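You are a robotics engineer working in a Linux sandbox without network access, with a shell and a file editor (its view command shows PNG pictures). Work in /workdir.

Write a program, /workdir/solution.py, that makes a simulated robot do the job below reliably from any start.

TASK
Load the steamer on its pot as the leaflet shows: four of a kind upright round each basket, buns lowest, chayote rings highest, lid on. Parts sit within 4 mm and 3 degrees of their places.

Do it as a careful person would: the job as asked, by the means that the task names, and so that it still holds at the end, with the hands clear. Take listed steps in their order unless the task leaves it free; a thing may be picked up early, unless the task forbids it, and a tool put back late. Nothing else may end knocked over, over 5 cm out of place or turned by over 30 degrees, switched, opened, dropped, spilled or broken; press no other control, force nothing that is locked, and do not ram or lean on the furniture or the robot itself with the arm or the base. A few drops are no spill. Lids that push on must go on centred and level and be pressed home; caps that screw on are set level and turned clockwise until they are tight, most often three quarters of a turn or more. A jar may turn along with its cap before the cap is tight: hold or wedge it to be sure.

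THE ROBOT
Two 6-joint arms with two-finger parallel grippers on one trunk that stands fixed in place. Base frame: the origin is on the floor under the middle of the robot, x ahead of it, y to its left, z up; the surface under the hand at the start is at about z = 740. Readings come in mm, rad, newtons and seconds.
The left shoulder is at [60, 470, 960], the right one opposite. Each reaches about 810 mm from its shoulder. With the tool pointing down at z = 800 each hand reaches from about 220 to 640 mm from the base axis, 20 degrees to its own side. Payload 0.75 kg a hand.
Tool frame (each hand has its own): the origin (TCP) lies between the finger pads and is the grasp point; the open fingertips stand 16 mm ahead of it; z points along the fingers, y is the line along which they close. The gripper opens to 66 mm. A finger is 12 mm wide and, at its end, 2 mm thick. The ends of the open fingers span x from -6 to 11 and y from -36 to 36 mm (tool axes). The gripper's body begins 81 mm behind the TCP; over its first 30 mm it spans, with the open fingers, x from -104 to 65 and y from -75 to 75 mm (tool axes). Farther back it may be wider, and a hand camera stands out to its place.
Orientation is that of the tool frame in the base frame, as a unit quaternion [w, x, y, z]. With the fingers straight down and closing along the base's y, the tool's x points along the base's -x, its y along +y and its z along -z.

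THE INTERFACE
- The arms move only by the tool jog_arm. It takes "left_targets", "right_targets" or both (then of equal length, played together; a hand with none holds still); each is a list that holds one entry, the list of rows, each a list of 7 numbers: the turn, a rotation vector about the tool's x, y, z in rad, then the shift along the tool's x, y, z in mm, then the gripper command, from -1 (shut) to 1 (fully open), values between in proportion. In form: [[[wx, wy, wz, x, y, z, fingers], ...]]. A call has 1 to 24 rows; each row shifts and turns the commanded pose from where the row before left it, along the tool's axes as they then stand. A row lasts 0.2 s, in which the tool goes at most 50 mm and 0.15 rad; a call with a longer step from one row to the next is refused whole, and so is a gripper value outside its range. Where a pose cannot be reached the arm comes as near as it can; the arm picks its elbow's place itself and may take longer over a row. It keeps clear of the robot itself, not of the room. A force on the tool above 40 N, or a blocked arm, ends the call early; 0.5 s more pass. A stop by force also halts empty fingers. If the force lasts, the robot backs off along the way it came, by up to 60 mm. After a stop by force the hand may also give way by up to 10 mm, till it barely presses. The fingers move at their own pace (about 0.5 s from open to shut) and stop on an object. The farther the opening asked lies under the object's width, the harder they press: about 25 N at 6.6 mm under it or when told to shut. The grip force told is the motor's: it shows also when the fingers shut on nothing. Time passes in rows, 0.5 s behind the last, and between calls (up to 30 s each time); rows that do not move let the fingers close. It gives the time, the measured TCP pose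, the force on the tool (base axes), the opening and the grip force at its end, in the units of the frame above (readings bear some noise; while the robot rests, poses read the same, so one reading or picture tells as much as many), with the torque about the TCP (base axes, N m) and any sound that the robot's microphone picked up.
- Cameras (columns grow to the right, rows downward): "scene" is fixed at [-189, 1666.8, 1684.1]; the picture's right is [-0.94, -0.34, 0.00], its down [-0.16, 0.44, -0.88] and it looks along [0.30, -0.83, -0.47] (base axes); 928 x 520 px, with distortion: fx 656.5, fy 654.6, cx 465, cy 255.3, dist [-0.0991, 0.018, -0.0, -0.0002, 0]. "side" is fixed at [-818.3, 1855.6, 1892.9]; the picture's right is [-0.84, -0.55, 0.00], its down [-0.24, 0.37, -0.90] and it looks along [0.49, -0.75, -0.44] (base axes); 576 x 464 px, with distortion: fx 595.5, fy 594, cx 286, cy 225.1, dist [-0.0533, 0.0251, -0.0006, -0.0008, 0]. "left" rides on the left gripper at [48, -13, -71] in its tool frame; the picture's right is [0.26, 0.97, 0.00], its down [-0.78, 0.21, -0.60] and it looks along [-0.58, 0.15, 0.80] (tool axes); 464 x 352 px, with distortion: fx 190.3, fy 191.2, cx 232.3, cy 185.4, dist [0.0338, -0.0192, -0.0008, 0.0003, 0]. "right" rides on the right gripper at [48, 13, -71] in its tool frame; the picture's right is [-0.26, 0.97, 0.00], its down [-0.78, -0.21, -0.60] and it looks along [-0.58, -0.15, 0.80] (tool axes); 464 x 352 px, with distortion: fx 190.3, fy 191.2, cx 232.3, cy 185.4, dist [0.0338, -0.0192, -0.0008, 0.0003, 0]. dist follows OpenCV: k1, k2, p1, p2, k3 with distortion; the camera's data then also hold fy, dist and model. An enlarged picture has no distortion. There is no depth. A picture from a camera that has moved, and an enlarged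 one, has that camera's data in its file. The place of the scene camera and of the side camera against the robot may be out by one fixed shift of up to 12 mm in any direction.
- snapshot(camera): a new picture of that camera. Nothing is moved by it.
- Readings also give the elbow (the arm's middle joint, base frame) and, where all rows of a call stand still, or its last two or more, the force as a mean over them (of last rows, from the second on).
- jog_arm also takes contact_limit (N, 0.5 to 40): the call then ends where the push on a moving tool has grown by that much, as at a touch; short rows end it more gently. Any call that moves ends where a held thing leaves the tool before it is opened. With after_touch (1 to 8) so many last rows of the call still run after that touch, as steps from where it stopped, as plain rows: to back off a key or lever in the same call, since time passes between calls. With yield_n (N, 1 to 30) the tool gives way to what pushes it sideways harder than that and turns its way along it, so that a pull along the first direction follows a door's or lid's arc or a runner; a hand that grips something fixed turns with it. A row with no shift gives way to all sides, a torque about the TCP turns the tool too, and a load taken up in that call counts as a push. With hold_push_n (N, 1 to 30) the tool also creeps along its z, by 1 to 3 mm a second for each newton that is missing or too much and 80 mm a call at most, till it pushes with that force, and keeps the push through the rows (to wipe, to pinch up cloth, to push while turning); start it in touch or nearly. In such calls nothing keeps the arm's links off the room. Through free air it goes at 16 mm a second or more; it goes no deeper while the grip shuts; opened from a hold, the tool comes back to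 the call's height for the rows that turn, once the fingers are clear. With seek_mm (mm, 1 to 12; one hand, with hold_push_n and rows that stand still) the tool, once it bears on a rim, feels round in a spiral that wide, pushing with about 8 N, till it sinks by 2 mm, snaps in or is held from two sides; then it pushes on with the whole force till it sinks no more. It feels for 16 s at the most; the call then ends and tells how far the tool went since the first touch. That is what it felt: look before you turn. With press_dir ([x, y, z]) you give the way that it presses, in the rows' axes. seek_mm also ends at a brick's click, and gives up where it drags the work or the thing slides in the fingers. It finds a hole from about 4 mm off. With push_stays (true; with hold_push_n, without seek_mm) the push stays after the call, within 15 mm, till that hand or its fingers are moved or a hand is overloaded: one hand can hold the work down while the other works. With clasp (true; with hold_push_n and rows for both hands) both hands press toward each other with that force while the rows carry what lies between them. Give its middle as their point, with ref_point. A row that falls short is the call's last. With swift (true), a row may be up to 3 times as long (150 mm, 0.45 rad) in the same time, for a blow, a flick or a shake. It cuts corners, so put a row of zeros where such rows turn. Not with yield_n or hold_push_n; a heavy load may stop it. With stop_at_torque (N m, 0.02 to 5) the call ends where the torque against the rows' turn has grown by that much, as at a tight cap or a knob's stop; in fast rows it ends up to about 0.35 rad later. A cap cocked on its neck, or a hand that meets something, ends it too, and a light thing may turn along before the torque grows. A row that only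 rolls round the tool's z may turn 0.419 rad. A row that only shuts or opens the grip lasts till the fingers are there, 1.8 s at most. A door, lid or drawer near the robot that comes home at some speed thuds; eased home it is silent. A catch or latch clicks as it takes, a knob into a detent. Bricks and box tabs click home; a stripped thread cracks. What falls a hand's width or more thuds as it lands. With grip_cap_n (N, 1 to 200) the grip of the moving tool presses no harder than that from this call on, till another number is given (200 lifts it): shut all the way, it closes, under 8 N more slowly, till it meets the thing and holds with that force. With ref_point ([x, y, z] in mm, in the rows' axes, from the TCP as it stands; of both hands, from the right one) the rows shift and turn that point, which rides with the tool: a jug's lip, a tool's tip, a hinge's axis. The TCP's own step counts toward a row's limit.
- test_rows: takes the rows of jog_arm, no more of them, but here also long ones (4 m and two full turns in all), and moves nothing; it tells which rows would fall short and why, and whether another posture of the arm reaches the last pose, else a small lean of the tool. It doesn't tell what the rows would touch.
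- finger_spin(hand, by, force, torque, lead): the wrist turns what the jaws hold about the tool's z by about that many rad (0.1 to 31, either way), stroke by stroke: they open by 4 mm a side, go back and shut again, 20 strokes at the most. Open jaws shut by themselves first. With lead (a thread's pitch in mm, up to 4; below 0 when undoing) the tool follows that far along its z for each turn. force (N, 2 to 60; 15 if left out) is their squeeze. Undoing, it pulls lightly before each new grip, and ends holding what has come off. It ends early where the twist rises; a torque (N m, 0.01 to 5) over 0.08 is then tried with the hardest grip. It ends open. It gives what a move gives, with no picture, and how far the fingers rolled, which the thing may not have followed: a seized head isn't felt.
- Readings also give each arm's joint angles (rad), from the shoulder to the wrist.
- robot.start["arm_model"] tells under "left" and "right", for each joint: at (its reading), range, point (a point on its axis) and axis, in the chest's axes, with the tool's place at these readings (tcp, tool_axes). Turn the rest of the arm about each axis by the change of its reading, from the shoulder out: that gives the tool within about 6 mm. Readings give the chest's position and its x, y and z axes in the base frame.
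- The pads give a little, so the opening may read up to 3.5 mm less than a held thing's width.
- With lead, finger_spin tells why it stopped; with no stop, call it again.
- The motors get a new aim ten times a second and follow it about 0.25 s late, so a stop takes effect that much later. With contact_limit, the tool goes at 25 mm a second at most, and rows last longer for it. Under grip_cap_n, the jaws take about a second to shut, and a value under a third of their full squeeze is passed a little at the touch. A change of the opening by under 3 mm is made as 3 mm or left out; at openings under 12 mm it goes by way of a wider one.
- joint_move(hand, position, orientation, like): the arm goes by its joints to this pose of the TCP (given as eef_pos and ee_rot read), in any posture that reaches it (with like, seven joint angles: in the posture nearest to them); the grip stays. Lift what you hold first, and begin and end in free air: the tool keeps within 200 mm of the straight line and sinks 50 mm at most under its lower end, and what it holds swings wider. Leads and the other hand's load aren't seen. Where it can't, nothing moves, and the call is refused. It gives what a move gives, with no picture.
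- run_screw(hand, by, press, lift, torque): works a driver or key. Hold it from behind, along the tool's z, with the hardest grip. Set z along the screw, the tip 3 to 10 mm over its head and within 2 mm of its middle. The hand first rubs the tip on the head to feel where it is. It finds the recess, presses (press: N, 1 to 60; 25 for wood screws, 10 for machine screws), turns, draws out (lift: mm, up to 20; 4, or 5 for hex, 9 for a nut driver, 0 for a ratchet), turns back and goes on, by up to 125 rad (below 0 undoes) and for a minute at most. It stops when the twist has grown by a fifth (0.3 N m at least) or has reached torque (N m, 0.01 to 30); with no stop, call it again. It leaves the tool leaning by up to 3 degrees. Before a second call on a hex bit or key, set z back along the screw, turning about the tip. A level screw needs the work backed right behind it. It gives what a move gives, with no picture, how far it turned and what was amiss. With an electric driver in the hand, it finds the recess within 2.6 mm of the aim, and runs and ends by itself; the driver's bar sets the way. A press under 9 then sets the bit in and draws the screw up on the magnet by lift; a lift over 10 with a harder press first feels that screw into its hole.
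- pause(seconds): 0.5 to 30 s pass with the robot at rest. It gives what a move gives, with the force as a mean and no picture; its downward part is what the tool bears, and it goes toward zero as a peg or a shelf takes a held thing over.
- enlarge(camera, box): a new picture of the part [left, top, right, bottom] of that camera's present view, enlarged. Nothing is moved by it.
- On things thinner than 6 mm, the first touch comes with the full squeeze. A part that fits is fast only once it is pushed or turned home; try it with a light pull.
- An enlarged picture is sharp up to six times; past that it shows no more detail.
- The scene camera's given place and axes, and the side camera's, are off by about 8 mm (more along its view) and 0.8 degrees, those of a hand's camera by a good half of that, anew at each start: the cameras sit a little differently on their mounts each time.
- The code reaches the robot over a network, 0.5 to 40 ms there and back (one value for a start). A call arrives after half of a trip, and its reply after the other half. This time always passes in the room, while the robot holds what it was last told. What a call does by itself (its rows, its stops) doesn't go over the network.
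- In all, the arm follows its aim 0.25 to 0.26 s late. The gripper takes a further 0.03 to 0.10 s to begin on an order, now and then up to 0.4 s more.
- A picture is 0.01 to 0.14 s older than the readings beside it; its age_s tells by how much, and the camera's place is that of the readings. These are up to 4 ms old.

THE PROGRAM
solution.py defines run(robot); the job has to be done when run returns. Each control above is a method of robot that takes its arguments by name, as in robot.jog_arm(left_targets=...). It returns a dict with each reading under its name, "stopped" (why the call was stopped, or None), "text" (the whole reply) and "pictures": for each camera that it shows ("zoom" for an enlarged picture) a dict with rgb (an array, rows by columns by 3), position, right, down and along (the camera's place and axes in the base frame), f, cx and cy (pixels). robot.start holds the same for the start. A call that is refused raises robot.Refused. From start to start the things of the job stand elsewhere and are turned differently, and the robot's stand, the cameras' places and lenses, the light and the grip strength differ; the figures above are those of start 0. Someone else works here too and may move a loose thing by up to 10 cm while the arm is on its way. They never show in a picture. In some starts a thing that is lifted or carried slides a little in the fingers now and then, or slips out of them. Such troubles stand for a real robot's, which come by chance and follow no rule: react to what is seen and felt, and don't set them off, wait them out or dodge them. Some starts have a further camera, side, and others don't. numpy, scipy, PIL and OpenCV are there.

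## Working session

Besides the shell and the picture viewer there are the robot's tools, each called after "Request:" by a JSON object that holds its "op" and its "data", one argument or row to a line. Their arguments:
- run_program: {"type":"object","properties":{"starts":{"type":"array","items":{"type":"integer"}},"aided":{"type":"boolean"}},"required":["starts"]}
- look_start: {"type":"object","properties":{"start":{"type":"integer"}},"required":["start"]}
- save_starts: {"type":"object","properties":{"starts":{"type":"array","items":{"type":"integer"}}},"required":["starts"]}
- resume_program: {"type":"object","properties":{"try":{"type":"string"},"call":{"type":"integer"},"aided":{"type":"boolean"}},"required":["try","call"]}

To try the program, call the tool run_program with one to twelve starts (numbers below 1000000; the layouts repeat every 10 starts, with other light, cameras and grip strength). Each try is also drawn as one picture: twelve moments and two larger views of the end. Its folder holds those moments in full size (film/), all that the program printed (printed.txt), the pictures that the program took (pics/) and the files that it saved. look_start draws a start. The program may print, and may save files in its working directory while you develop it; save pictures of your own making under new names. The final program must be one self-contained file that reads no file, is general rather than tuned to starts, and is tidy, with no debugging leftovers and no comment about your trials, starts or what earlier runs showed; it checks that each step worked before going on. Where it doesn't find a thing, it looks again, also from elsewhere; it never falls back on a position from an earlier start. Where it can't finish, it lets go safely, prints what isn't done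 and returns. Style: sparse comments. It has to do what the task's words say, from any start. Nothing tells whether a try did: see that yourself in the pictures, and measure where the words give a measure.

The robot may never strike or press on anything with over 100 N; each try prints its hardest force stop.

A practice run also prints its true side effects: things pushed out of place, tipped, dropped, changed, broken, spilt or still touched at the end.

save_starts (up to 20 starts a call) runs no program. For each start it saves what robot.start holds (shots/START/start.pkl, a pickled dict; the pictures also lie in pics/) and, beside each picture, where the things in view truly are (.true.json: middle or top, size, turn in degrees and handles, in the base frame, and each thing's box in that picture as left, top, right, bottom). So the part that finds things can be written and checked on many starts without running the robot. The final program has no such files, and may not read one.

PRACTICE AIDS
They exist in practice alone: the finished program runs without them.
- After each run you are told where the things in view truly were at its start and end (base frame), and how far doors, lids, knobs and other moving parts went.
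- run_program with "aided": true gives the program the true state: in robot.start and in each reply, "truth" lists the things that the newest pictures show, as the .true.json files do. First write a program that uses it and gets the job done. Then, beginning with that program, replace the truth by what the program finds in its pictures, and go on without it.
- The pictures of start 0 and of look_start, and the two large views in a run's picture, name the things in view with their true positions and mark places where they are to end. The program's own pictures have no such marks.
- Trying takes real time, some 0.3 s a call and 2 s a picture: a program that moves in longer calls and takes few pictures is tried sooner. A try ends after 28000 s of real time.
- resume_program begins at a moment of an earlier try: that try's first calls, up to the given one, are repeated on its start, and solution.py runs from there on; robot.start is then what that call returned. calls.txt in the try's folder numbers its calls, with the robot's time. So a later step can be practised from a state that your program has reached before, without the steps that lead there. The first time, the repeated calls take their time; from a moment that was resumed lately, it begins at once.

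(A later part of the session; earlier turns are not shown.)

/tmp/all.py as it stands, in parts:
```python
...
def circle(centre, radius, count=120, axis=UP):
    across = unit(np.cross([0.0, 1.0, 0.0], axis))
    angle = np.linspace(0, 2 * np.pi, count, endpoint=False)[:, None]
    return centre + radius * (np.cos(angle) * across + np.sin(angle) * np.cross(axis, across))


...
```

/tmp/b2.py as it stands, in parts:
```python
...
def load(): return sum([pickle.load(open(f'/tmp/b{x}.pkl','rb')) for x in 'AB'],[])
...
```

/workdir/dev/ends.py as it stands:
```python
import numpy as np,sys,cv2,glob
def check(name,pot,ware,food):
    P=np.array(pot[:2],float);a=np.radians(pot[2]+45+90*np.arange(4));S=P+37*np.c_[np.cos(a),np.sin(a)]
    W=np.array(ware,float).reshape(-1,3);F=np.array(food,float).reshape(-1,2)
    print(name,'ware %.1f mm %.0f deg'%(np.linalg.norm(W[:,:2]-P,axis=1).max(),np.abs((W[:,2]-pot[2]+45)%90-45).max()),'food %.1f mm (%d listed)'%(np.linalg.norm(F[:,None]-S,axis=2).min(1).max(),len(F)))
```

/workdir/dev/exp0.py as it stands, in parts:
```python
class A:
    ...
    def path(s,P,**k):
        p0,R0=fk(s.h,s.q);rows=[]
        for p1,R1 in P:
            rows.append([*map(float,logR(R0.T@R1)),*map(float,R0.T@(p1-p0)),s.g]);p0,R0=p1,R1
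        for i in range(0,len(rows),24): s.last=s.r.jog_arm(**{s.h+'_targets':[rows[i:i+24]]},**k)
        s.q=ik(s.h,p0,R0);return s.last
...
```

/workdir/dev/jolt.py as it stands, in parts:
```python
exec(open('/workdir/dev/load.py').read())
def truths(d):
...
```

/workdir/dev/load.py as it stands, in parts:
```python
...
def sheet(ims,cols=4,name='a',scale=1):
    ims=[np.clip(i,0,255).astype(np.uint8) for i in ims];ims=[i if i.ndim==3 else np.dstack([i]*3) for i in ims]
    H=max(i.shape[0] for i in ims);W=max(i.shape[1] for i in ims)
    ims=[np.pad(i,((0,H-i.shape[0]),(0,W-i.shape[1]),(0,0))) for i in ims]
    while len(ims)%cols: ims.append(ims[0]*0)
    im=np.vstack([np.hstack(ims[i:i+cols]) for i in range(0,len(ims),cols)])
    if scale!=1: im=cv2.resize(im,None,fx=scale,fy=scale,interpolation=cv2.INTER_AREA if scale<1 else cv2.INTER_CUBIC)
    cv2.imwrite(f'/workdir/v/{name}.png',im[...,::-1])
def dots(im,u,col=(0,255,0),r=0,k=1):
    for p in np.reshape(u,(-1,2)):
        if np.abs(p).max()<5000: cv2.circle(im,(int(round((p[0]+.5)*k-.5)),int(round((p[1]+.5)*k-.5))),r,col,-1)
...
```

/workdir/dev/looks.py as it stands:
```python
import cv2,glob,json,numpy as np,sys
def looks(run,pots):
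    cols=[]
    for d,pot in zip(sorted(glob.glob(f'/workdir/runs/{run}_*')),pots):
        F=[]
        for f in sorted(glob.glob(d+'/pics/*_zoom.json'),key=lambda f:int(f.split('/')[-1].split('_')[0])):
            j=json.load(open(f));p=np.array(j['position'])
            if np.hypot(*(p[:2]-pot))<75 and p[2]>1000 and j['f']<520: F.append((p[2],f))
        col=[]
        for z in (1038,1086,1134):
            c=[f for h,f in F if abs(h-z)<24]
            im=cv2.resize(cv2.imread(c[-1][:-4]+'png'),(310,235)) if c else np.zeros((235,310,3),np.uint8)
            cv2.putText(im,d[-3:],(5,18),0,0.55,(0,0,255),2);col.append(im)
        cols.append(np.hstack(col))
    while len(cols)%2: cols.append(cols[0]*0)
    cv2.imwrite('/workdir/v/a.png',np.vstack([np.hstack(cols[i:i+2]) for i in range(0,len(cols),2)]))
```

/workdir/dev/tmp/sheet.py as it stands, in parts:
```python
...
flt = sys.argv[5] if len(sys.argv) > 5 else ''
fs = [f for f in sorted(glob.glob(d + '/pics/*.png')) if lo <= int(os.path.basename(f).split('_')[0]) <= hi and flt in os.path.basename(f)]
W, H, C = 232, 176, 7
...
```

View /workdir/v/a.png

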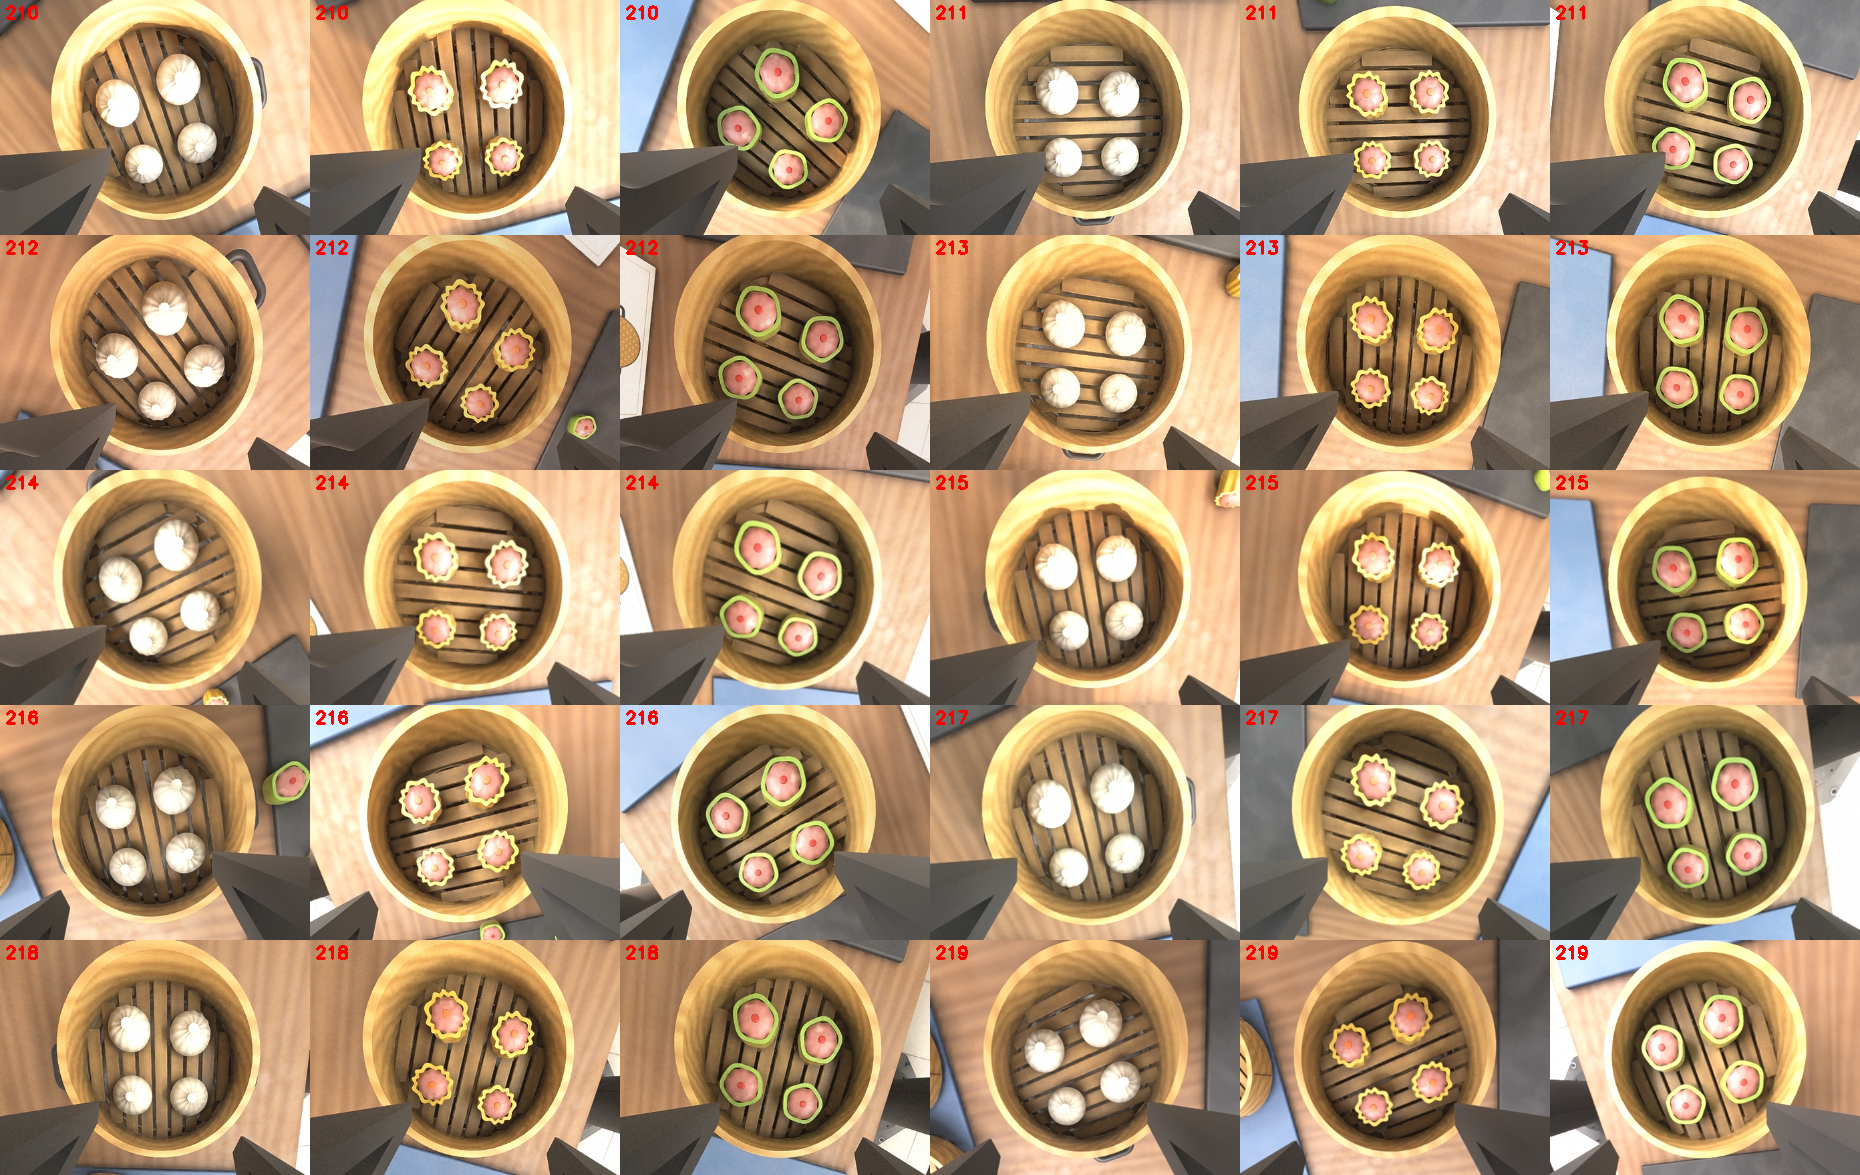

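Request:
{"op": "run_program", "data": {
  "starts": [4220,5331,6442,7553,8664,9775,10886,11997,13108,14219]
}}

```text
start 4220: the program ran to its end; ended at 1486 s after 798 calls; force stops 0; side effects: none; picture: runs/035_start4220/film.png
truly, at the start (base frame, mm): small steamer pot middle [466.0, 77.0, 775.0], turned -11.0 degrees; small bamboo basket middle [334.0, 336.0, 778.0], turned -91.0 degrees; white bun middle [497.0, -170.0, 765.0], turned -8.0 degrees; white bun middle [281.0, -222.0, 765.0], turned 173.0 degrees; white bun middle [612.0, -219.0, 755.0], turned 43.0 degrees; white bun middle [439.0, -378.0, 765.0], turned 111.0 degrees; small bamboo basket middle [500.0, 333.0, 778.0], turned -66.0 degrees; yellow pork dumpling middle [570.0, -282.0, 766.0], turned 102.0 degrees; yellow pork dumpling middle [488.0, -292.0, 766.0], turned 87.0 degrees; yellow pork dumpling middle [351.0, -378.0, 766.0], turned 96.0 degrees; yellow pork dumpling middle [536.0, -364.0, 766.0], turned -62.0 degrees; small bamboo basket middle [336.0, 502.0, 778.0], turned -41.0 degrees; stuffed chayote ring middle [464.0, -73.0, 763.0], turned 30.0 degrees; stuffed chayote ring middle [284.0, -98.0, 763.0], turned -69.0 degrees; stuffed chayote ring middle [343.0, -181.0, 763.0], turned -39.0 degrees; stuffed chayote ring middle [278.0, -407.0, 758.0], turned 35.0 degrees
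truly, at the end (base frame, mm): small steamer pot middle [466.0, 77.0, 775.0], turned -11.0 degrees; small bamboo basket middle [465.0, 78.0, 830.0], turned -12.0 degrees; white bun middle [444.0, 109.0, 829.0], turned -87.0 degrees; white bun middle [486.0, 46.0, 829.0], turned -53.0 degrees; white bun middle [495.0, 98.0, 829.0], turned 71.0 degrees; white bun middle [434.0, 57.0, 829.0], turned 41.0 degrees; small bamboo basket middle [465.0, 77.0, 878.0], turned 168.0 degrees; yellow pork dumpling middle [445.0, 109.0, 878.0], turned 51.0 degrees; yellow pork dumpling middle [486.0, 48.0, 878.0], turned -141.0 degrees; yellow pork dumpling middle [496.0, 98.0, 878.0], turned 67.0 degrees; yellow pork dumpling middle [435.0, 56.0, 878.0], turned -32.0 degrees; small bamboo basket middle [465.0, 76.0, 926.0], turned -11.0 degrees; stuffed chayote ring middle [435.0, 57.0, 923.0], turned 70.0 degrees; stuffed chayote ring middle [495.0, 97.0, 923.0], turned 82.0 degrees; stuffed chayote ring middle [486.0, 46.0, 923.0], turned 95.0 degrees; stuffed chayote ring middle [445.0, 108.0, 923.0], turned 64.0 degrees
The steamer is loaded.

start 5331: the program ran to its end; ended at 1254 s after 709 calls; force stops 0; side effects: none; picture: runs/035_start5331/film.png
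truly, at the start (base frame, mm): small steamer pot middle [481.0, 23.0, 775.0], turned -91.0 degrees; small bamboo basket middle [341.0, 272.0, 778.0], turned -95.0 degrees; white bun middle [285.0, -293.0, 765.0], turned 163.0 degrees; white bun middle [329.0, -111.0, 765.0], turned -103.0 degrees; white bun middle [367.0, -305.0, 765.0], turned -165.0 degrees; white bun middle [374.0, -429.0, 765.0], turned 20.0 degrees; small bamboo basket middle [506.0, 259.0, 778.0], turned -70.0 degrees; yellow pork dumpling middle [580.0, -348.0, 766.0], turned 34.0 degrees; yellow pork dumpling middle [447.0, -401.0, 766.0], turned 78.0 degrees; yellow pork dumpling middle [566.0, -262.0, 766.0], turned -92.0 degrees; yellow pork dumpling middle [512.0, -226.0, 766.0], turned -78.0 degrees; small bamboo basket middle [354.0, 437.0, 778.0], turned -45.0 degrees; stuffed chayote ring middle [417.0, -164.0, 763.0], turned -110.0 degrees; stuffed chayote ring middle [342.0, -367.0, 763.0], turned 104.0 degrees; stuffed chayote ring middle [260.0, -379.0, 759.0], turned 135.0 degrees; stuffed chayote ring middle [558.0, -148.0, 763.0], turned 55.0 degrees
truly, at the end (base frame, mm): small steamer pot middle [518.0, 62.0, 775.0], turned -92.0 degrees; small bamboo basket middle [518.0, 62.0, 830.0], turned 90.0 degrees; white bun middle [491.0, 36.0, 829.0], turned -127.0 degrees; white bun middle [544.0, 34.0, 829.0], turned -59.0 degrees; white bun middle [545.0, 87.0, 829.0], turned 17.0 degrees; white bun middle [493.0, 88.0, 829.0], turned -25.0 degrees; small bamboo basket middle [517.0, 62.0, 878.0], turned -91.0 degrees; yellow pork dumpling middle [493.0, 88.0, 878.0], turned -4.0 degrees; yellow pork dumpling middle [490.0, 37.0, 878.0], turned 130.0 degrees; yellow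 pork dumpling middle [545.0, 88.0, 878.0], turned -15.0 degrees; yellow pork dumpling middle [544.0, 37.0, 878.0], turned 18.0 degrees; small bamboo basket middle [517.0, 61.0, 926.0], turned 89.0 degrees; stuffed chayote ring middle [492.0, 88.0, 923.0], turned -147.0 degrees; stuffed chayote ring middle [544.0, 87.0, 923.0], turned -95.0 degrees; stuffed chayote ring middle [492.0, 35.0, 923.0], turned -60.0 degrees; stuffed chayote ring middle [543.0, 35.0, 923.0], turned 9.0 degrees
The steamer is loaded.

start 6442: the program ran to its end; ended at 1408 s after 761 calls; force stops 0; side effects: none; picture: runs/035_start6442/film.png
truly, at the start (base frame, mm): small steamer pot middle [508.0, 93.0, 775.0], turned -107.0 degrees; small bamboo basket middle [380.0, 347.0, 778.0], turned -93.0 degrees; white bun middle [430.0, -93.0, 765.0], turned -92.0 degrees; white bun middle [331.0, -317.0, 765.0], turned 137.0 degrees; white bun middle [627.0, -210.0, 765.0], turned 148.0 degrees; white bun middle [365.0, -392.0, 759.0], turned -112.0 degrees; small bamboo basket middle [546.0, 339.0, 778.0], turned -68.0 degrees; yellow pork dumpling middle [335.0, -255.0, 766.0], turned 37.0 degrees; yellow pork dumpling middle [457.0, -365.0, 766.0], turned 83.0 degrees; yellow pork dumpling middle [431.0, -218.0, 766.0], turned 102.0 degrees; yellow pork dumpling middle [541.0, -198.0, 766.0], turned 34.0 degrees; small bamboo basket middle [347.0, 514.0, 778.0], turned 86.0 degrees; stuffed chayote ring middle [652.0, -288.0, 758.0], turned -57.0 degrees; stuffed chayote ring middle [324.0, -189.0, 763.0], turned 45.0 degrees; stuffed chayote ring middle [551.0, -336.0, 763.0], turned 97.0 degrees; stuffed chayote ring middle [483.0, -91.0, 763.0],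 turned 79.0 degrees
truly, at the end (base frame, mm): small steamer pot middle [508.0, 93.0, 775.0], turned -107.0 degrees; small bamboo basket middle [507.0, 94.0, 830.0], turned 73.0 degrees; white bun middle [525.0, 60.0, 829.0], turned -121.0 degrees; white bun middle [541.0, 110.0, 829.0], turned 112.0 degrees; white bun middle [475.0, 76.0, 829.0], turned -21.0 degrees; white bun middle [490.0, 125.0, 829.0], turned 104.0 degrees; small bamboo basket middle [508.0, 95.0, 878.0], turned -107.0 degrees; yellow pork dumpling middle [526.0, 62.0, 878.0], turned 175.0 degrees; yellow pork dumpling middle [541.0, 112.0, 878.0], turned -143.0 degrees; yellow pork dumpling middle [491.0, 126.0, 878.0], turned 46.0 degrees; yellow pork dumpling middle [476.0, 77.0, 878.0], turned 128.0 degrees; small bamboo basket middle [508.0, 94.0, 926.0], turned -107.0 degrees; stuffed chayote ring middle [491.0, 126.0, 923.0], turned 46.0 degrees; stuffed chayote ring middle [475.0, 76.0, 923.0], turned 127.0 degrees; stuffed chayote ring middle [525.0, 62.0, 923.0], turned -81.0 degrees; stuffed chayote ring middle [540.0, 111.0, 923.0], turned 139.0 degrees
The steamer is loaded.

start 7553: the program ran to its end; ended at 1250 s after 732 calls; force stops 0; side effects: none; picture: runs/035_start7553/film.png
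truly, at the start (base frame, mm): small steamer pot middle [554.0, 121.0, 775.0], turned -88.0 degrees; small bamboo basket middle [441.0, 363.0, 778.0], turned -93.0 degrees; white bun middle [430.0, -171.0, 765.0], turned 2.0 degrees; white bun middle [494.0, -362.0, 755.0], turned 121.0 degrees; white bun middle [381.0, -310.0, 765.0], turned -86.0 degrees; white bun middle [437.0, -60.0, 765.0], turned 100.0 degrees; small bamboo basket middle [607.0, 355.0, 778.0], turned -68.0 degrees; yellow pork dumpling middle [334.0, -154.0, 755.0], turned -93.0 degrees; yellow pork dumpling middle [675.0, -93.0, 766.0], turned 75.0 degrees; yellow pork dumpling middle [574.0, -257.0, 766.0], turned 137.0 degrees; yellow pork dumpling middle [397.0, -1.0, 756.0], turned -97.0 degrees; small bamboo basket middle [438.0, 597.0, 778.0], turned 177.0 degrees; stuffed chayote ring middle [511.0, -282.0, 763.0], turned -133.0 degrees; stuffed chayote ring middle [528.0, -182.0, 763.0], turned -102.0 degrees; stuffed chayote ring middle [686.0, -199.0, 763.0], turned 76.0 degrees; stuffed chayote ring middle [644.0, -301.0, 763.0], turned 155.0 degrees
truly, at the end (base frame, mm): small steamer pot middle [554.0, 121.0, 775.0], turned -88.0 degrees; small bamboo basket middle [555.0, 121.0, 830.0], turned -88.0 degrees; white bun middle [529.0, 95.0, 829.0], turned 46.0 degrees; white bun middle [529.0, 145.0, 829.0], turned 121.0 degrees; white bun middle [579.0, 148.0, 829.0], turned -11.0 degrees; small bamboo basket middle [554.0, 121.0, 878.0], turned -88.0 degrees; yellow pork dumpling middle [530.0, 94.0, 878.0], turned 40.0 degrees; yellow pork dumpling middle [579.0, 149.0, 878.0], turned 45.0 degrees; small bamboo basket middle [555.0, 121.0, 926.0], turned -87.0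 degrees; stuffed chayote ring middle [530.0, 94.0, 923.0], turned 9.0 degrees; stuffed chayote ring middle [582.0, 95.0, 923.0], turned 87.0 degrees; woven steamer lid middle [553.0, 121.0, 970.0], turned 93.0 degrees; blue board middle [528.0, 442.0, 745.0], turned -93.0 degrees; black board middle [533.0, -180.0, 745.0], turned -90.0 degrees
The steamer is loaded.

start 8664: the program ran to its end; ended at 1358 s after 732 calls; force stops 0; side effects: none; picture: runs/035_start8664/film.png
truly, at the start (base frame, mm): small steamer pot middle [481.0, 135.0, 775.0], turned 76.0 degrees; small bamboo basket middle [351.0, 384.0, 778.0], turned -92.0 degrees; white bun middle [292.0, -116.0, 765.0], turned 166.0 degrees; white bun middle [281.0, -46.0, 765.0], turned -158.0 degrees; white bun middle [323.0, -175.0, 765.0], turned 37.0 degrees; white bun middle [630.0, -95.0, 753.0], turned 115.0 degrees; small bamboo basket middle [517.0, 379.0, 778.0], turned -67.0 degrees; yellow pork dumpling middle [447.0, -21.0, 766.0], turned 92.0 degrees; yellow pork dumpling middle [284.0, -252.0, 766.0], turned 152.0 degrees; yellow pork dumpling middle [497.0, -375.0, 755.0], turned -174.0 degrees; yellow pork dumpling middle [523.0, -165.0, 766.0], turned 77.0 degrees; small bamboo basket middle [356.0, 550.0, 778.0], turned -42.0 degrees; stuffed chayote ring middle [420.0, -105.0, 763.0], turned 104.0 degrees; stuffed chayote ring middle [355.0, -291.0, 763.0], turned -93.0 degrees; stuffed chayote ring middle [610.0, -216.0, 753.0], turned 74.0 degrees; stuffed chayote ring middle [425.0, -176.0, 763.0], turned 172.0 degrees
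truly, at the end (base frame, mm): small steamer pot middle [481.0, 135.0, 775.0], turned 76.0 degrees; small bamboo basket middle [480.0, 134.0, 830.0], turned 76.0 degrees; white bun middle [460.0, 165.0, 829.0], turned 26.0 degrees; white bun middle [500.0, 103.0, 829.0], turned -159.0 degrees; small bamboo basket middle [479.0, 134.0, 878.0], turned 77.0 degrees; yellow pork dumpling middle [500.0, 102.0, 878.0], turned 30.0 degrees; yellow pork dumpling middle [448.0, 114.0, 878.0], turned -148.0 degrees; yellow pork dumpling middle [461.0, 165.0, 878.0], turned 39.0 degrees; yellow pork dumpling middle [511.0, 155.0, 878.0], turned -130.0 degrees; small bamboo basket middle [479.0, 134.0, 926.0], turned -103.0 degrees; stuffed chayote ring middle [512.0, 155.0, 923.0], turned -158.0 degrees; stuffed chayote ring middle [460.0, 166.0, 923.0], turned -108.0 degrees; stuffed chayote ring middle [448.0, 114.0, 923.0], turned -68.0 degrees; stuffed chayote ring middle [500.0, 104.0, 923.0], turned -24.0 degrees; woven steamer lid middle [481.0, 136.0, 970.0], turned -104.0 degrees; blue board middle [436.0, 464.0, 745.0], turned -92.0 degrees
The steamer is loaded.

start 9775: the program ran to its end; ended at 1471 s after 785 calls; force stops 0; side effects: none; picture: runs/035_start9775/film.png
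truly, at the start (base frame, mm): small steamer pot middle [493.0, 39.0, 775.0], turned -173.0 degrees; small bamboo basket middle [398.0, 280.0, 778.0], turned -91.0 degrees; white bun middle [507.0, -159.0, 765.0], turned -1.0 degrees; white bun middle [326.0, -461.0, 755.0], turned -33.0 degrees; white bun middle [623.0, -200.0, 765.0], turned 142.0 degrees; white bun middle [457.0, -429.0, 765.0], turned -151.0 degrees; small bamboo basket middle [564.0, 276.0, 778.0], turned -66.0 degrees; yellow pork dumpling middle [345.0, -343.0, 766.0], turned -171.0 degrees; yellow pork dumpling middle [466.0, -371.0, 766.0], turned 128.0 degrees; yellow pork dumpling middle [332.0, -76.0, 755.0], turned -10.0 degrees; yellow pork dumpling middle [324.0, -280.0, 766.0], turned -169.0 degrees; small bamboo basket middle [402.0, 446.0, 778.0], turned -41.0 degrees; stuffed chayote ring middle [675.0, -264.0, 757.0], turned 91.0 degrees; stuffed chayote ring middle [345.0, -163.0, 763.0], turned 108.0 degrees; stuffed chayote ring middle [617.0, -424.0, 763.0], turned 95.0 degrees; stuffed chayote ring middle [585.0, -307.0, 763.0], turned -19.0 degrees
truly, at the end (base frame, mm): small steamer pot middle [493.0, 39.0, 775.0], turned -173.0 degrees; small bamboo basket middle [492.0, 39.0, 830.0], turned -172.0 degrees; white bun middle [521.0, 16.0, 829.0], turned -173.0 degrees; white bun middle [463.0, 62.0, 829.0], turned 43.0 degrees; white bun middle [470.0, 9.0, 829.0], turned 73.0 degrees; white bun middle [516.0, 68.0, 829.0], turned 26.0 degrees; small bamboo basket middle [492.0, 38.0, 878.0], turned -173.0 degrees; yellow pork dumpling middle [470.0, 9.0, 878.0], turned -109.0 degrees; yellow pork dumpling middle [462.0, 61.0, 878.0], turned 43.0 degrees; yellow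 pork dumpling middle [521.0, 17.0, 878.0], turned -72.0 degrees; yellow pork dumpling middle [515.0, 66.0, 878.0], turned 28.0 degrees; small bamboo basket middle [493.0, 38.0, 926.0], turned -172.0 degrees; stuffed chayote ring middle [520.0, 15.0, 923.0], turned 153.0 degrees; stuffed chayote ring middle [470.0, 9.0, 923.0], turned -144.0 degrees; stuffed chayote ring middle [463.0, 62.0, 923.0], turned -121.0 degrees; woven steamer lid middle [494.0, 39.0, 970.0], turned -83.0 degrees
The steamer is loaded.

start 10886: the program ran to its end; ended at 1002 s after 578 calls; force stops 0; side effects: none; picture: runs/035_start10886/film.png
truly, at the start (base frame, mm): small steamer pot middle [542.0, -18.0, 775.0], turned -90.0 degrees; small bamboo basket middle [387.0, 203.0, 778.0], turned -88.0 degrees; white bun middle [650.0, -437.0, 765.0], turned 86.0 degrees; white bun middle [370.0, -254.0, 765.0], turned 1.0 degrees; white bun middle [488.0, -381.0, 765.0], turned -137.0 degrees; white bun middle [543.0, -473.0, 765.0], turned 61.0 degrees; small bamboo basket middle [553.0, 208.0, 778.0], turned -63.0 degrees; yellow pork dumpling middle [332.0, -142.0, 755.0], turned 6.0 degrees; yellow pork dumpling middle [552.0, -389.0, 766.0], turned -19.0 degrees; yellow pork dumpling middle [434.0, -218.0, 766.0], turned 30.0 degrees; yellow pork dumpling middle [615.0, -528.0, 755.0], turned -5.0 degrees; small bamboo basket middle [352.0, 378.0, 778.0], turned 88.0 degrees; stuffed chayote ring middle [627.0, -356.0, 763.0], turned 58.0 degrees; stuffed chayote ring middle [337.0, -469.0, 763.0], turned 26.0 degrees; stuffed chayote ring middle [520.0, -181.0, 763.0], turned 75.0 degrees; stuffed chayote ring middle [629.0, -214.0, 763.0], turned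 -158.0 degrees
truly, at the end (base frame, mm): small steamer pot middle [506.0, -38.0, 775.0], turned -92.0 degrees; small bamboo basket middle [506.0, -38.0, 830.0], turned 89.0 degrees; white bun middle [533.0, -65.0, 829.0], turned 76.0 degrees; white bun middle [533.0, -12.0, 829.0], turned -154.0 degrees; white bun middle [480.0, -62.0, 829.0], turned -93.0 degrees; white bun middle [480.0, -11.0, 829.0], turned 140.0 degrees; small bamboo basket middle [507.0, -38.0, 878.0], turned -91.0 degrees; yellow pork dumpling middle [478.0, -62.0, 878.0], turned 61.0 degrees; yellow pork dumpling middle [532.0, -65.0, 878.0], turned 101.0 degrees; yellow pork dumpling middle [533.0, -12.0, 878.0], turned 107.0 degrees; yellow pork dumpling middle [480.0, -11.0, 878.0], turned 104.0 degrees; small bamboo basket middle [505.0, -38.0, 926.0], turned -92.0 degrees; stuffed chayote ring middle [480.0, -10.0, 923.0], turned -137.0 degrees; stuffed chayote ring middle [531.0, -64.0, 923.0], turned -169.0 degrees; stuffed chayote ring middle [479.0, -62.0, 923.0], turned -30.0 degrees; stuffed chayote ring middle [532.0, -11.0, 923.0], turned -100.0 degrees
The steamer is loaded.

start 11997: the program ran to its end; ended at 1375 s after 753 calls; force stops 0; side effects: none; picture: runs/035_start11997/film.png
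truly, at the start (base frame, mm): small steamer pot middle [389.0, 103.0, 775.0], turned -6.0 degrees; small bamboo basket middle [351.0, 358.0, 778.0], turned -94.0 degrees; white bun middle [313.0, -24.0, 765.0], turned -179.0 degrees; white bun middle [586.0, -45.0, 765.0], turned -167.0 degrees; white bun middle [375.0, -389.0, 753.0], turned -63.0 degrees; white bun middle [254.0, -181.0, 755.0], turned -139.0 degrees; small bamboo basket middle [516.0, 345.0, 778.0], turned -69.0 degrees; yellow pork dumpling middle [367.0, -173.0, 766.0], turned 28.0 degrees; yellow pork dumpling middle [420.0, -81.0, 766.0], turned 126.0 degrees; yellow pork dumpling middle [633.0, -153.0, 755.0], turned 85.0 degrees; yellow pork dumpling middle [432.0, -326.0, 766.0], turned -92.0 degrees; small bamboo basket middle [363.0, 523.0, 778.0], turned -44.0 degrees; stuffed chayote ring middle [299.0, -108.0, 763.0], turned 33.0 degrees; stuffed chayote ring middle [234.0, -344.0, 757.0], turned -94.0 degrees; stuffed chayote ring middle [462.0, -216.0, 763.0], turned -20.0 degrees; stuffed chayote ring middle [571.0, -328.0, 763.0], turned -31.0 degrees
truly, at the end (base frame, mm): small steamer pot middle [389.0, 103.0, 775.0], turned -6.0 degrees; small bamboo basket middle [389.0, 102.0, 830.0], turned -7.0 degrees; white bun middle [412.0, 74.0, 829.0], turned 127.0 degrees; white bun middle [417.0, 126.0, 829.0], turned -127.0 degrees; white bun middle [366.0, 131.0, 829.0], turned -11.0 degrees; small bamboo basket middle [388.0, 103.0, 878.0], turned 174.0 degrees; yellow pork dumpling middle [418.0, 125.0, 878.0], turned 137.0 degrees; yellow pork dumpling middle [411.0, 73.0, 878.0], turned 112.0 degrees; yellow pork dumpling middle [362.0, 81.0, 878.0], turned 35.0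 degrees; yellow pork dumpling middle [365.0, 130.0, 878.0], turned 76.0 degrees; small bamboo basket middle [389.0, 102.0, 926.0], turned 174.0 degrees; stuffed chayote ring middle [411.0, 74.0, 923.0], turned 58.0 degrees; stuffed chayote ring middle [419.0, 127.0, 923.0], turned 95.0 degrees; stuffed chayote ring middle [360.0, 79.0, 923.0], turned -125.0 degrees; woven steamer lid middle [390.0, 104.0, 970.0], turned 174.0 degrees; blue board middle [440.0, 434.0, 745.0], turned -94.0 degrees
The steamer is loaded.

start 13108: the program ran to its end; ended at 1460 s after 831 calls; force stops 0; side effects: none; picture: runs/035_start13108/film.png
truly, at the start (base frame, mm): small steamer pot middle [474.0, 22.0, 775.0], turned -3.0 degrees; small bamboo basket middle [397.0, 238.0, 778.0], turned -96.0 degrees; white bun middle [494.0, -510.0, 755.0], turned 111.0 degrees; white bun middle [405.0, -328.0, 765.0], turned 174.0 degrees; white bun middle [339.0, -359.0, 765.0], turned -155.0 degrees; white bun middle [482.0, -395.0, 765.0], turned -47.0 degrees; small bamboo basket middle [562.0, 220.0, 778.0], turned -71.0 degrees; yellow pork dumpling middle [627.0, -246.0, 766.0], turned -131.0 degrees; yellow pork dumpling middle [562.0, -346.0, 766.0], turned -10.0 degrees; yellow pork dumpling middle [546.0, -529.0, 755.0], turned 176.0 degrees; yellow pork dumpling middle [305.0, -226.0, 756.0], turned -75.0 degrees; small bamboo basket middle [415.0, 403.0, 778.0], turned -46.0 degrees; stuffed chayote ring middle [614.0, -178.0, 763.0], turned -172.0 degrees; stuffed chayote ring middle [518.0, -232.0, 763.0], turned -179.0 degrees; stuffed chayote ring middle [308.0, -419.0, 759.0], turned -160.0 degrees; stuffed chayote ring middle [323.0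, -502.0, 759.0], turned -162.0 degrees
truly, at the end (base frame, mm): small steamer pot middle [474.0, 22.0, 775.0], turned -3.0 degrees; small bamboo basket middle [474.0, 22.0, 830.0], turned 177.0 degrees; white bun middle [449.0, 50.0, 829.0], turned -160.0 degrees; white bun middle [498.0, -7.0, 829.0], turned 161.0 degrees; white bun middle [446.0, -3.0, 829.0], turned 144.0 degrees; white bun middle [501.0, 47.0, 829.0], turned 108.0 degrees; small bamboo basket middle [472.0, 23.0, 878.0], turned 177.0 degrees; yellow pork dumpling middle [449.0, 50.0, 878.0], turned -12.0 degrees; yellow pork dumpling middle [446.0, -3.0, 878.0], turned 112.0 degrees; yellow pork dumpling middle [501.0, 49.0, 878.0], turned 86.0 degrees; yellow pork dumpling middle [498.0, -5.0, 878.0], turned 58.0 degrees; small bamboo basket middle [472.0, 23.0, 926.0], turned -3.0 degrees; stuffed chayote ring middle [449.0, 50.0, 923.0], turned -152.0 degrees; stuffed chayote ring middle [497.0, -3.0, 923.0], turned -1.0 degrees; stuffed chayote ring middle [500.0, 48.0, 923.0], turned 24.0 degrees; stuffed chayote ring middle [445.0, -1.0, 923.0], turned -148.0 degrees
The steamer is loaded.

start 14219: the program ran to its end; ended at 1060 s after 601 calls; force stops 0; side effects: none; picture: runs/035_start14219/film.png
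truly, at the start (base frame, mm): small steamer pot middle [481.0, -34.0, 775.0], turned 9.0 degrees; small bamboo basket middle [381.0, 214.0, 778.0], turned -93.0 degrees; white bun middle [292.0, -443.0, 759.0], turned 94.0 degrees; white bun middle [505.0, -493.0, 765.0], turned 9.0 degrees; white bun middle [402.0, -239.0, 765.0], turned 96.0 degrees; white bun middle [402.0, -483.0, 765.0], turned 174.0 degrees; small bamboo basket middle [547.0, 206.0, 778.0], turned -68.0 degrees; yellow pork dumpling middle [638.0, -251.0, 766.0], turned -70.0 degrees; yellow pork dumpling middle [668.0, -442.0, 755.0], turned -88.0 degrees; yellow pork dumpling middle [341.0, -503.0, 756.0], turned 160.0 degrees; yellow pork dumpling middle [489.0, -411.0, 766.0], turned -168.0 degrees; small bamboo basket middle [356.0, 455.0, 775.0], turned 3.0 degrees; stuffed chayote ring middle [652.0, -312.0, 759.0], turned 108.0 degrees; stuffed chayote ring middle [553.0, -261.0, 763.0], turned -93.0 degrees; stuffed chayote ring middle [419.0, -342.0, 763.0], turned -103.0 degrees; stuffed chayote ring middle [589.0, -495.0, 763.0], turned -177.0 degrees
truly, at the end (base frame, mm): small steamer pot middle [481.0, -34.0, 775.0], turned 9.0 degrees; small bamboo basket middle [480.0, -34.0, 878.0], turned -171.0 degrees; white bun middle [510.0, -56.0, 829.0], turned -81.0 degrees; white bun middle [459.0, -65.0, 829.0], turned 64.0 degrees; white bun middle [501.0, -4.0, 829.0], turned -19.0 degrees; white bun middle [450.0, -12.0, 829.0], turned -112.0 degrees; small bamboo basket middle [480.0, -33.0, 926.0], turned -171.0 degrees; yellow pork dumpling middle [450.0, -13.0, 878.0], turned 74.0 degrees; yellow pork dumpling middle [457.0, -65.0, 878.0], turned -135.0 degrees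; yellow pork dumpling middle [511.0, -56.0, 878.0], turned -24.0 degrees; yellow pork dumpling middle [502.0, -3.0, 878.0], turned -160.0 degrees; small bamboo basket middle [480.0, -35.0, 830.0], turned -172.0 degrees; stuffed chayote ring middle [450.0, -13.0, 923.0], turned -129.0 degrees; stuffed chayote ring middle [503.0, -3.0, 923.0], turned 9.0 degrees; stuffed chayote ring middle [459.0, -62.0, 923.0], turned -49.0 degrees; stuffed chayote ring middle [509.0, -54.0, 923.0], turned -62.0 degrees
The steamer is loaded.
```

```bash
cd /workdir && cat > /tmp/c35.py <<'EOF'
exec(open('/workdir/dev/ends.py').read())
check(4220,(466,77,-11),[465,78,-12,465,77,168,465,76,-11],[444,109,486,46,495,98,434,57,445,109,486,48,496,98,435,56,435,57,495,97,486,46,445,108])
check(5331,(518,62,-92),[518,62,90,517,62,-91,517,61,89],[491,36,544,34,545,87,493,88,493,88,490,37,545,88,544,37,492,88,544,87,492,35,543,35])
check(6442,(508,93,-107),[507,94,73,508,95,-107,508,94,-107],[525,60,541,110,475,76,490,125,526,62,541,112,491,126,476,77,491,126,475,76,525,62,540,111])
check(7553,(554,121,-88),[555,121,-88,554,121,-88,555,121,-87,553,121,93],[529,95,529,145,579,148,530,94,579,149,530,94,582,95])
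check(8664,(481,135,76),[480,134,76,479,134,77,479,134,-103,481,136,-104],[460,165,500,103,500,102,448,114,461,165,511,155,512,155,460,166,448,114,500,104])
check(9775,(493,39,-173),[492,39,-172,492,38,-173,493,38,-172,494,39,-83],[521,16,463,62,470,9,516,68,470,9,462,61,521,17,515,66,520,15,470,9,463,62])
check(10886,(506,-38,-92),[506,-38,89,507,-38,-91,505,-38,-92],[533,-65,533,-12,480,-62,480,-11,478,-62,532,-65,533,-12,480,-11,480,-10,531,-64,479,-62,532,-11])
check(11997,(389,103,-6),[389,102,-7,388,103,174,389,102,174,390,104,174],[412,74,417,126,366,131,418,125,411,73,362,81,365,130,411,74,419,127,360,79])
check(13108,(474,22,-3),[474,22,177,472,23,177,472,23,-3],[449,50,498,-7,446,-3,501,47,449,50,446,-3,501,49,498,-5,449,50,497,-3,500,48,445,-1])
check(14219,(481,-34,9),[480,-34,-171,480,-33,-171,480,-35,-172],[510,-56,459,-65,501,-4,450,-12,450,-13,457,-65,511,-56,502,-3,450,-13,503,-3,459,-62,509,-54])
exec(open('dev/looks.py').read())
looks('035',[(506,-38),(389,103),(474,22),(481,-34),(466,77),(518,62),(508,93),(554,121),(481,135),(493,39)])
ims=[]
for d in sorted(glob.glob('/workdir/runs/035_*')):
    f=sorted(glob.glob(d+'/pics/*.png'))
    im=cv2.resize(cv2.imread(f[-1]),(372,282));cv2.putText(im,d[-5:],(5,18),0,0.55,(0,0,255),2);ims.append(im)
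a=np.vstack([cv2.imread('/workdir/v/a.png'),np.hstack(ims[:5]),np.hstack(ims[5:])])
cv2.imwrite('/workdir/v/a.png',cv2.resize(a,None,fx=.8,fy=.8,interpolation=cv2.INTER_AREA))
EOF
python3 /tmp/c35.py
python3 - <<'EOF'
exec(open('/workdir/dev/load.py').read())
# where the hand cameras saw the pot in start 5331, and how low the cameras were
fs=sorted(glob.glob('/workdir/runs/035_start5331/pics/*.json'))
ims=[]
for f in fs[:52]:
    if 'scene' in f or 'side' in f: continue
    j=json.load(open(f));p=np.array(j['position']);A=np.stack([j['right'],j['down'],j['along']],1)
    im=cv2.imread(f[:-4]+'png')[...,::-1].copy()
    for c,col in(([481,23,810],(255,0,0)),([518,62,810],(0,255,0))):
        l=(circle(np.array(c,float),75,40)-p)@A;dots(im,l[:,:2]/l[:,2:].clip(1)*j['f']+[j['cx'],j['cy']],col,3)
    im=cv2.resize(im,(200,152));cv2.putText(im,os.path.basename(f)[:5]+' z%d'%p[2],(3,14),0,.45,(0,0,255),1);ims.append(im)
sheet(ims[:48],8,'b')
EOF
```

```text
4220 ware 1.4 mm 1 deg food 1.9 mm (12 listed)
5331 ware 1.4 mm 2 deg food 2.2 mm (12 listed)
6442 ware 2.0 mm 0 deg food 1.8 mm (12 listed)
7553 ware 1.0 mm 1 deg food 2.4 mm (7 listed)
8664 ware 2.2 mm 1 deg food 2.6 mm (10 listed)
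9775 ware 1.4 mm 1 deg food 2.5 mm (11 listed)
10886 ware 1.0 mm 1 deg food 2.1 mm (12 listed)
11997 ware 1.4 mm 1 deg food 2.2 mm (10 listed)
13108 ware 2.2 mm 0 deg food 3.1 mm (12 listed)
14219 ware 1.4 mm 1 deg food 2.6 mm (12 listed)
```

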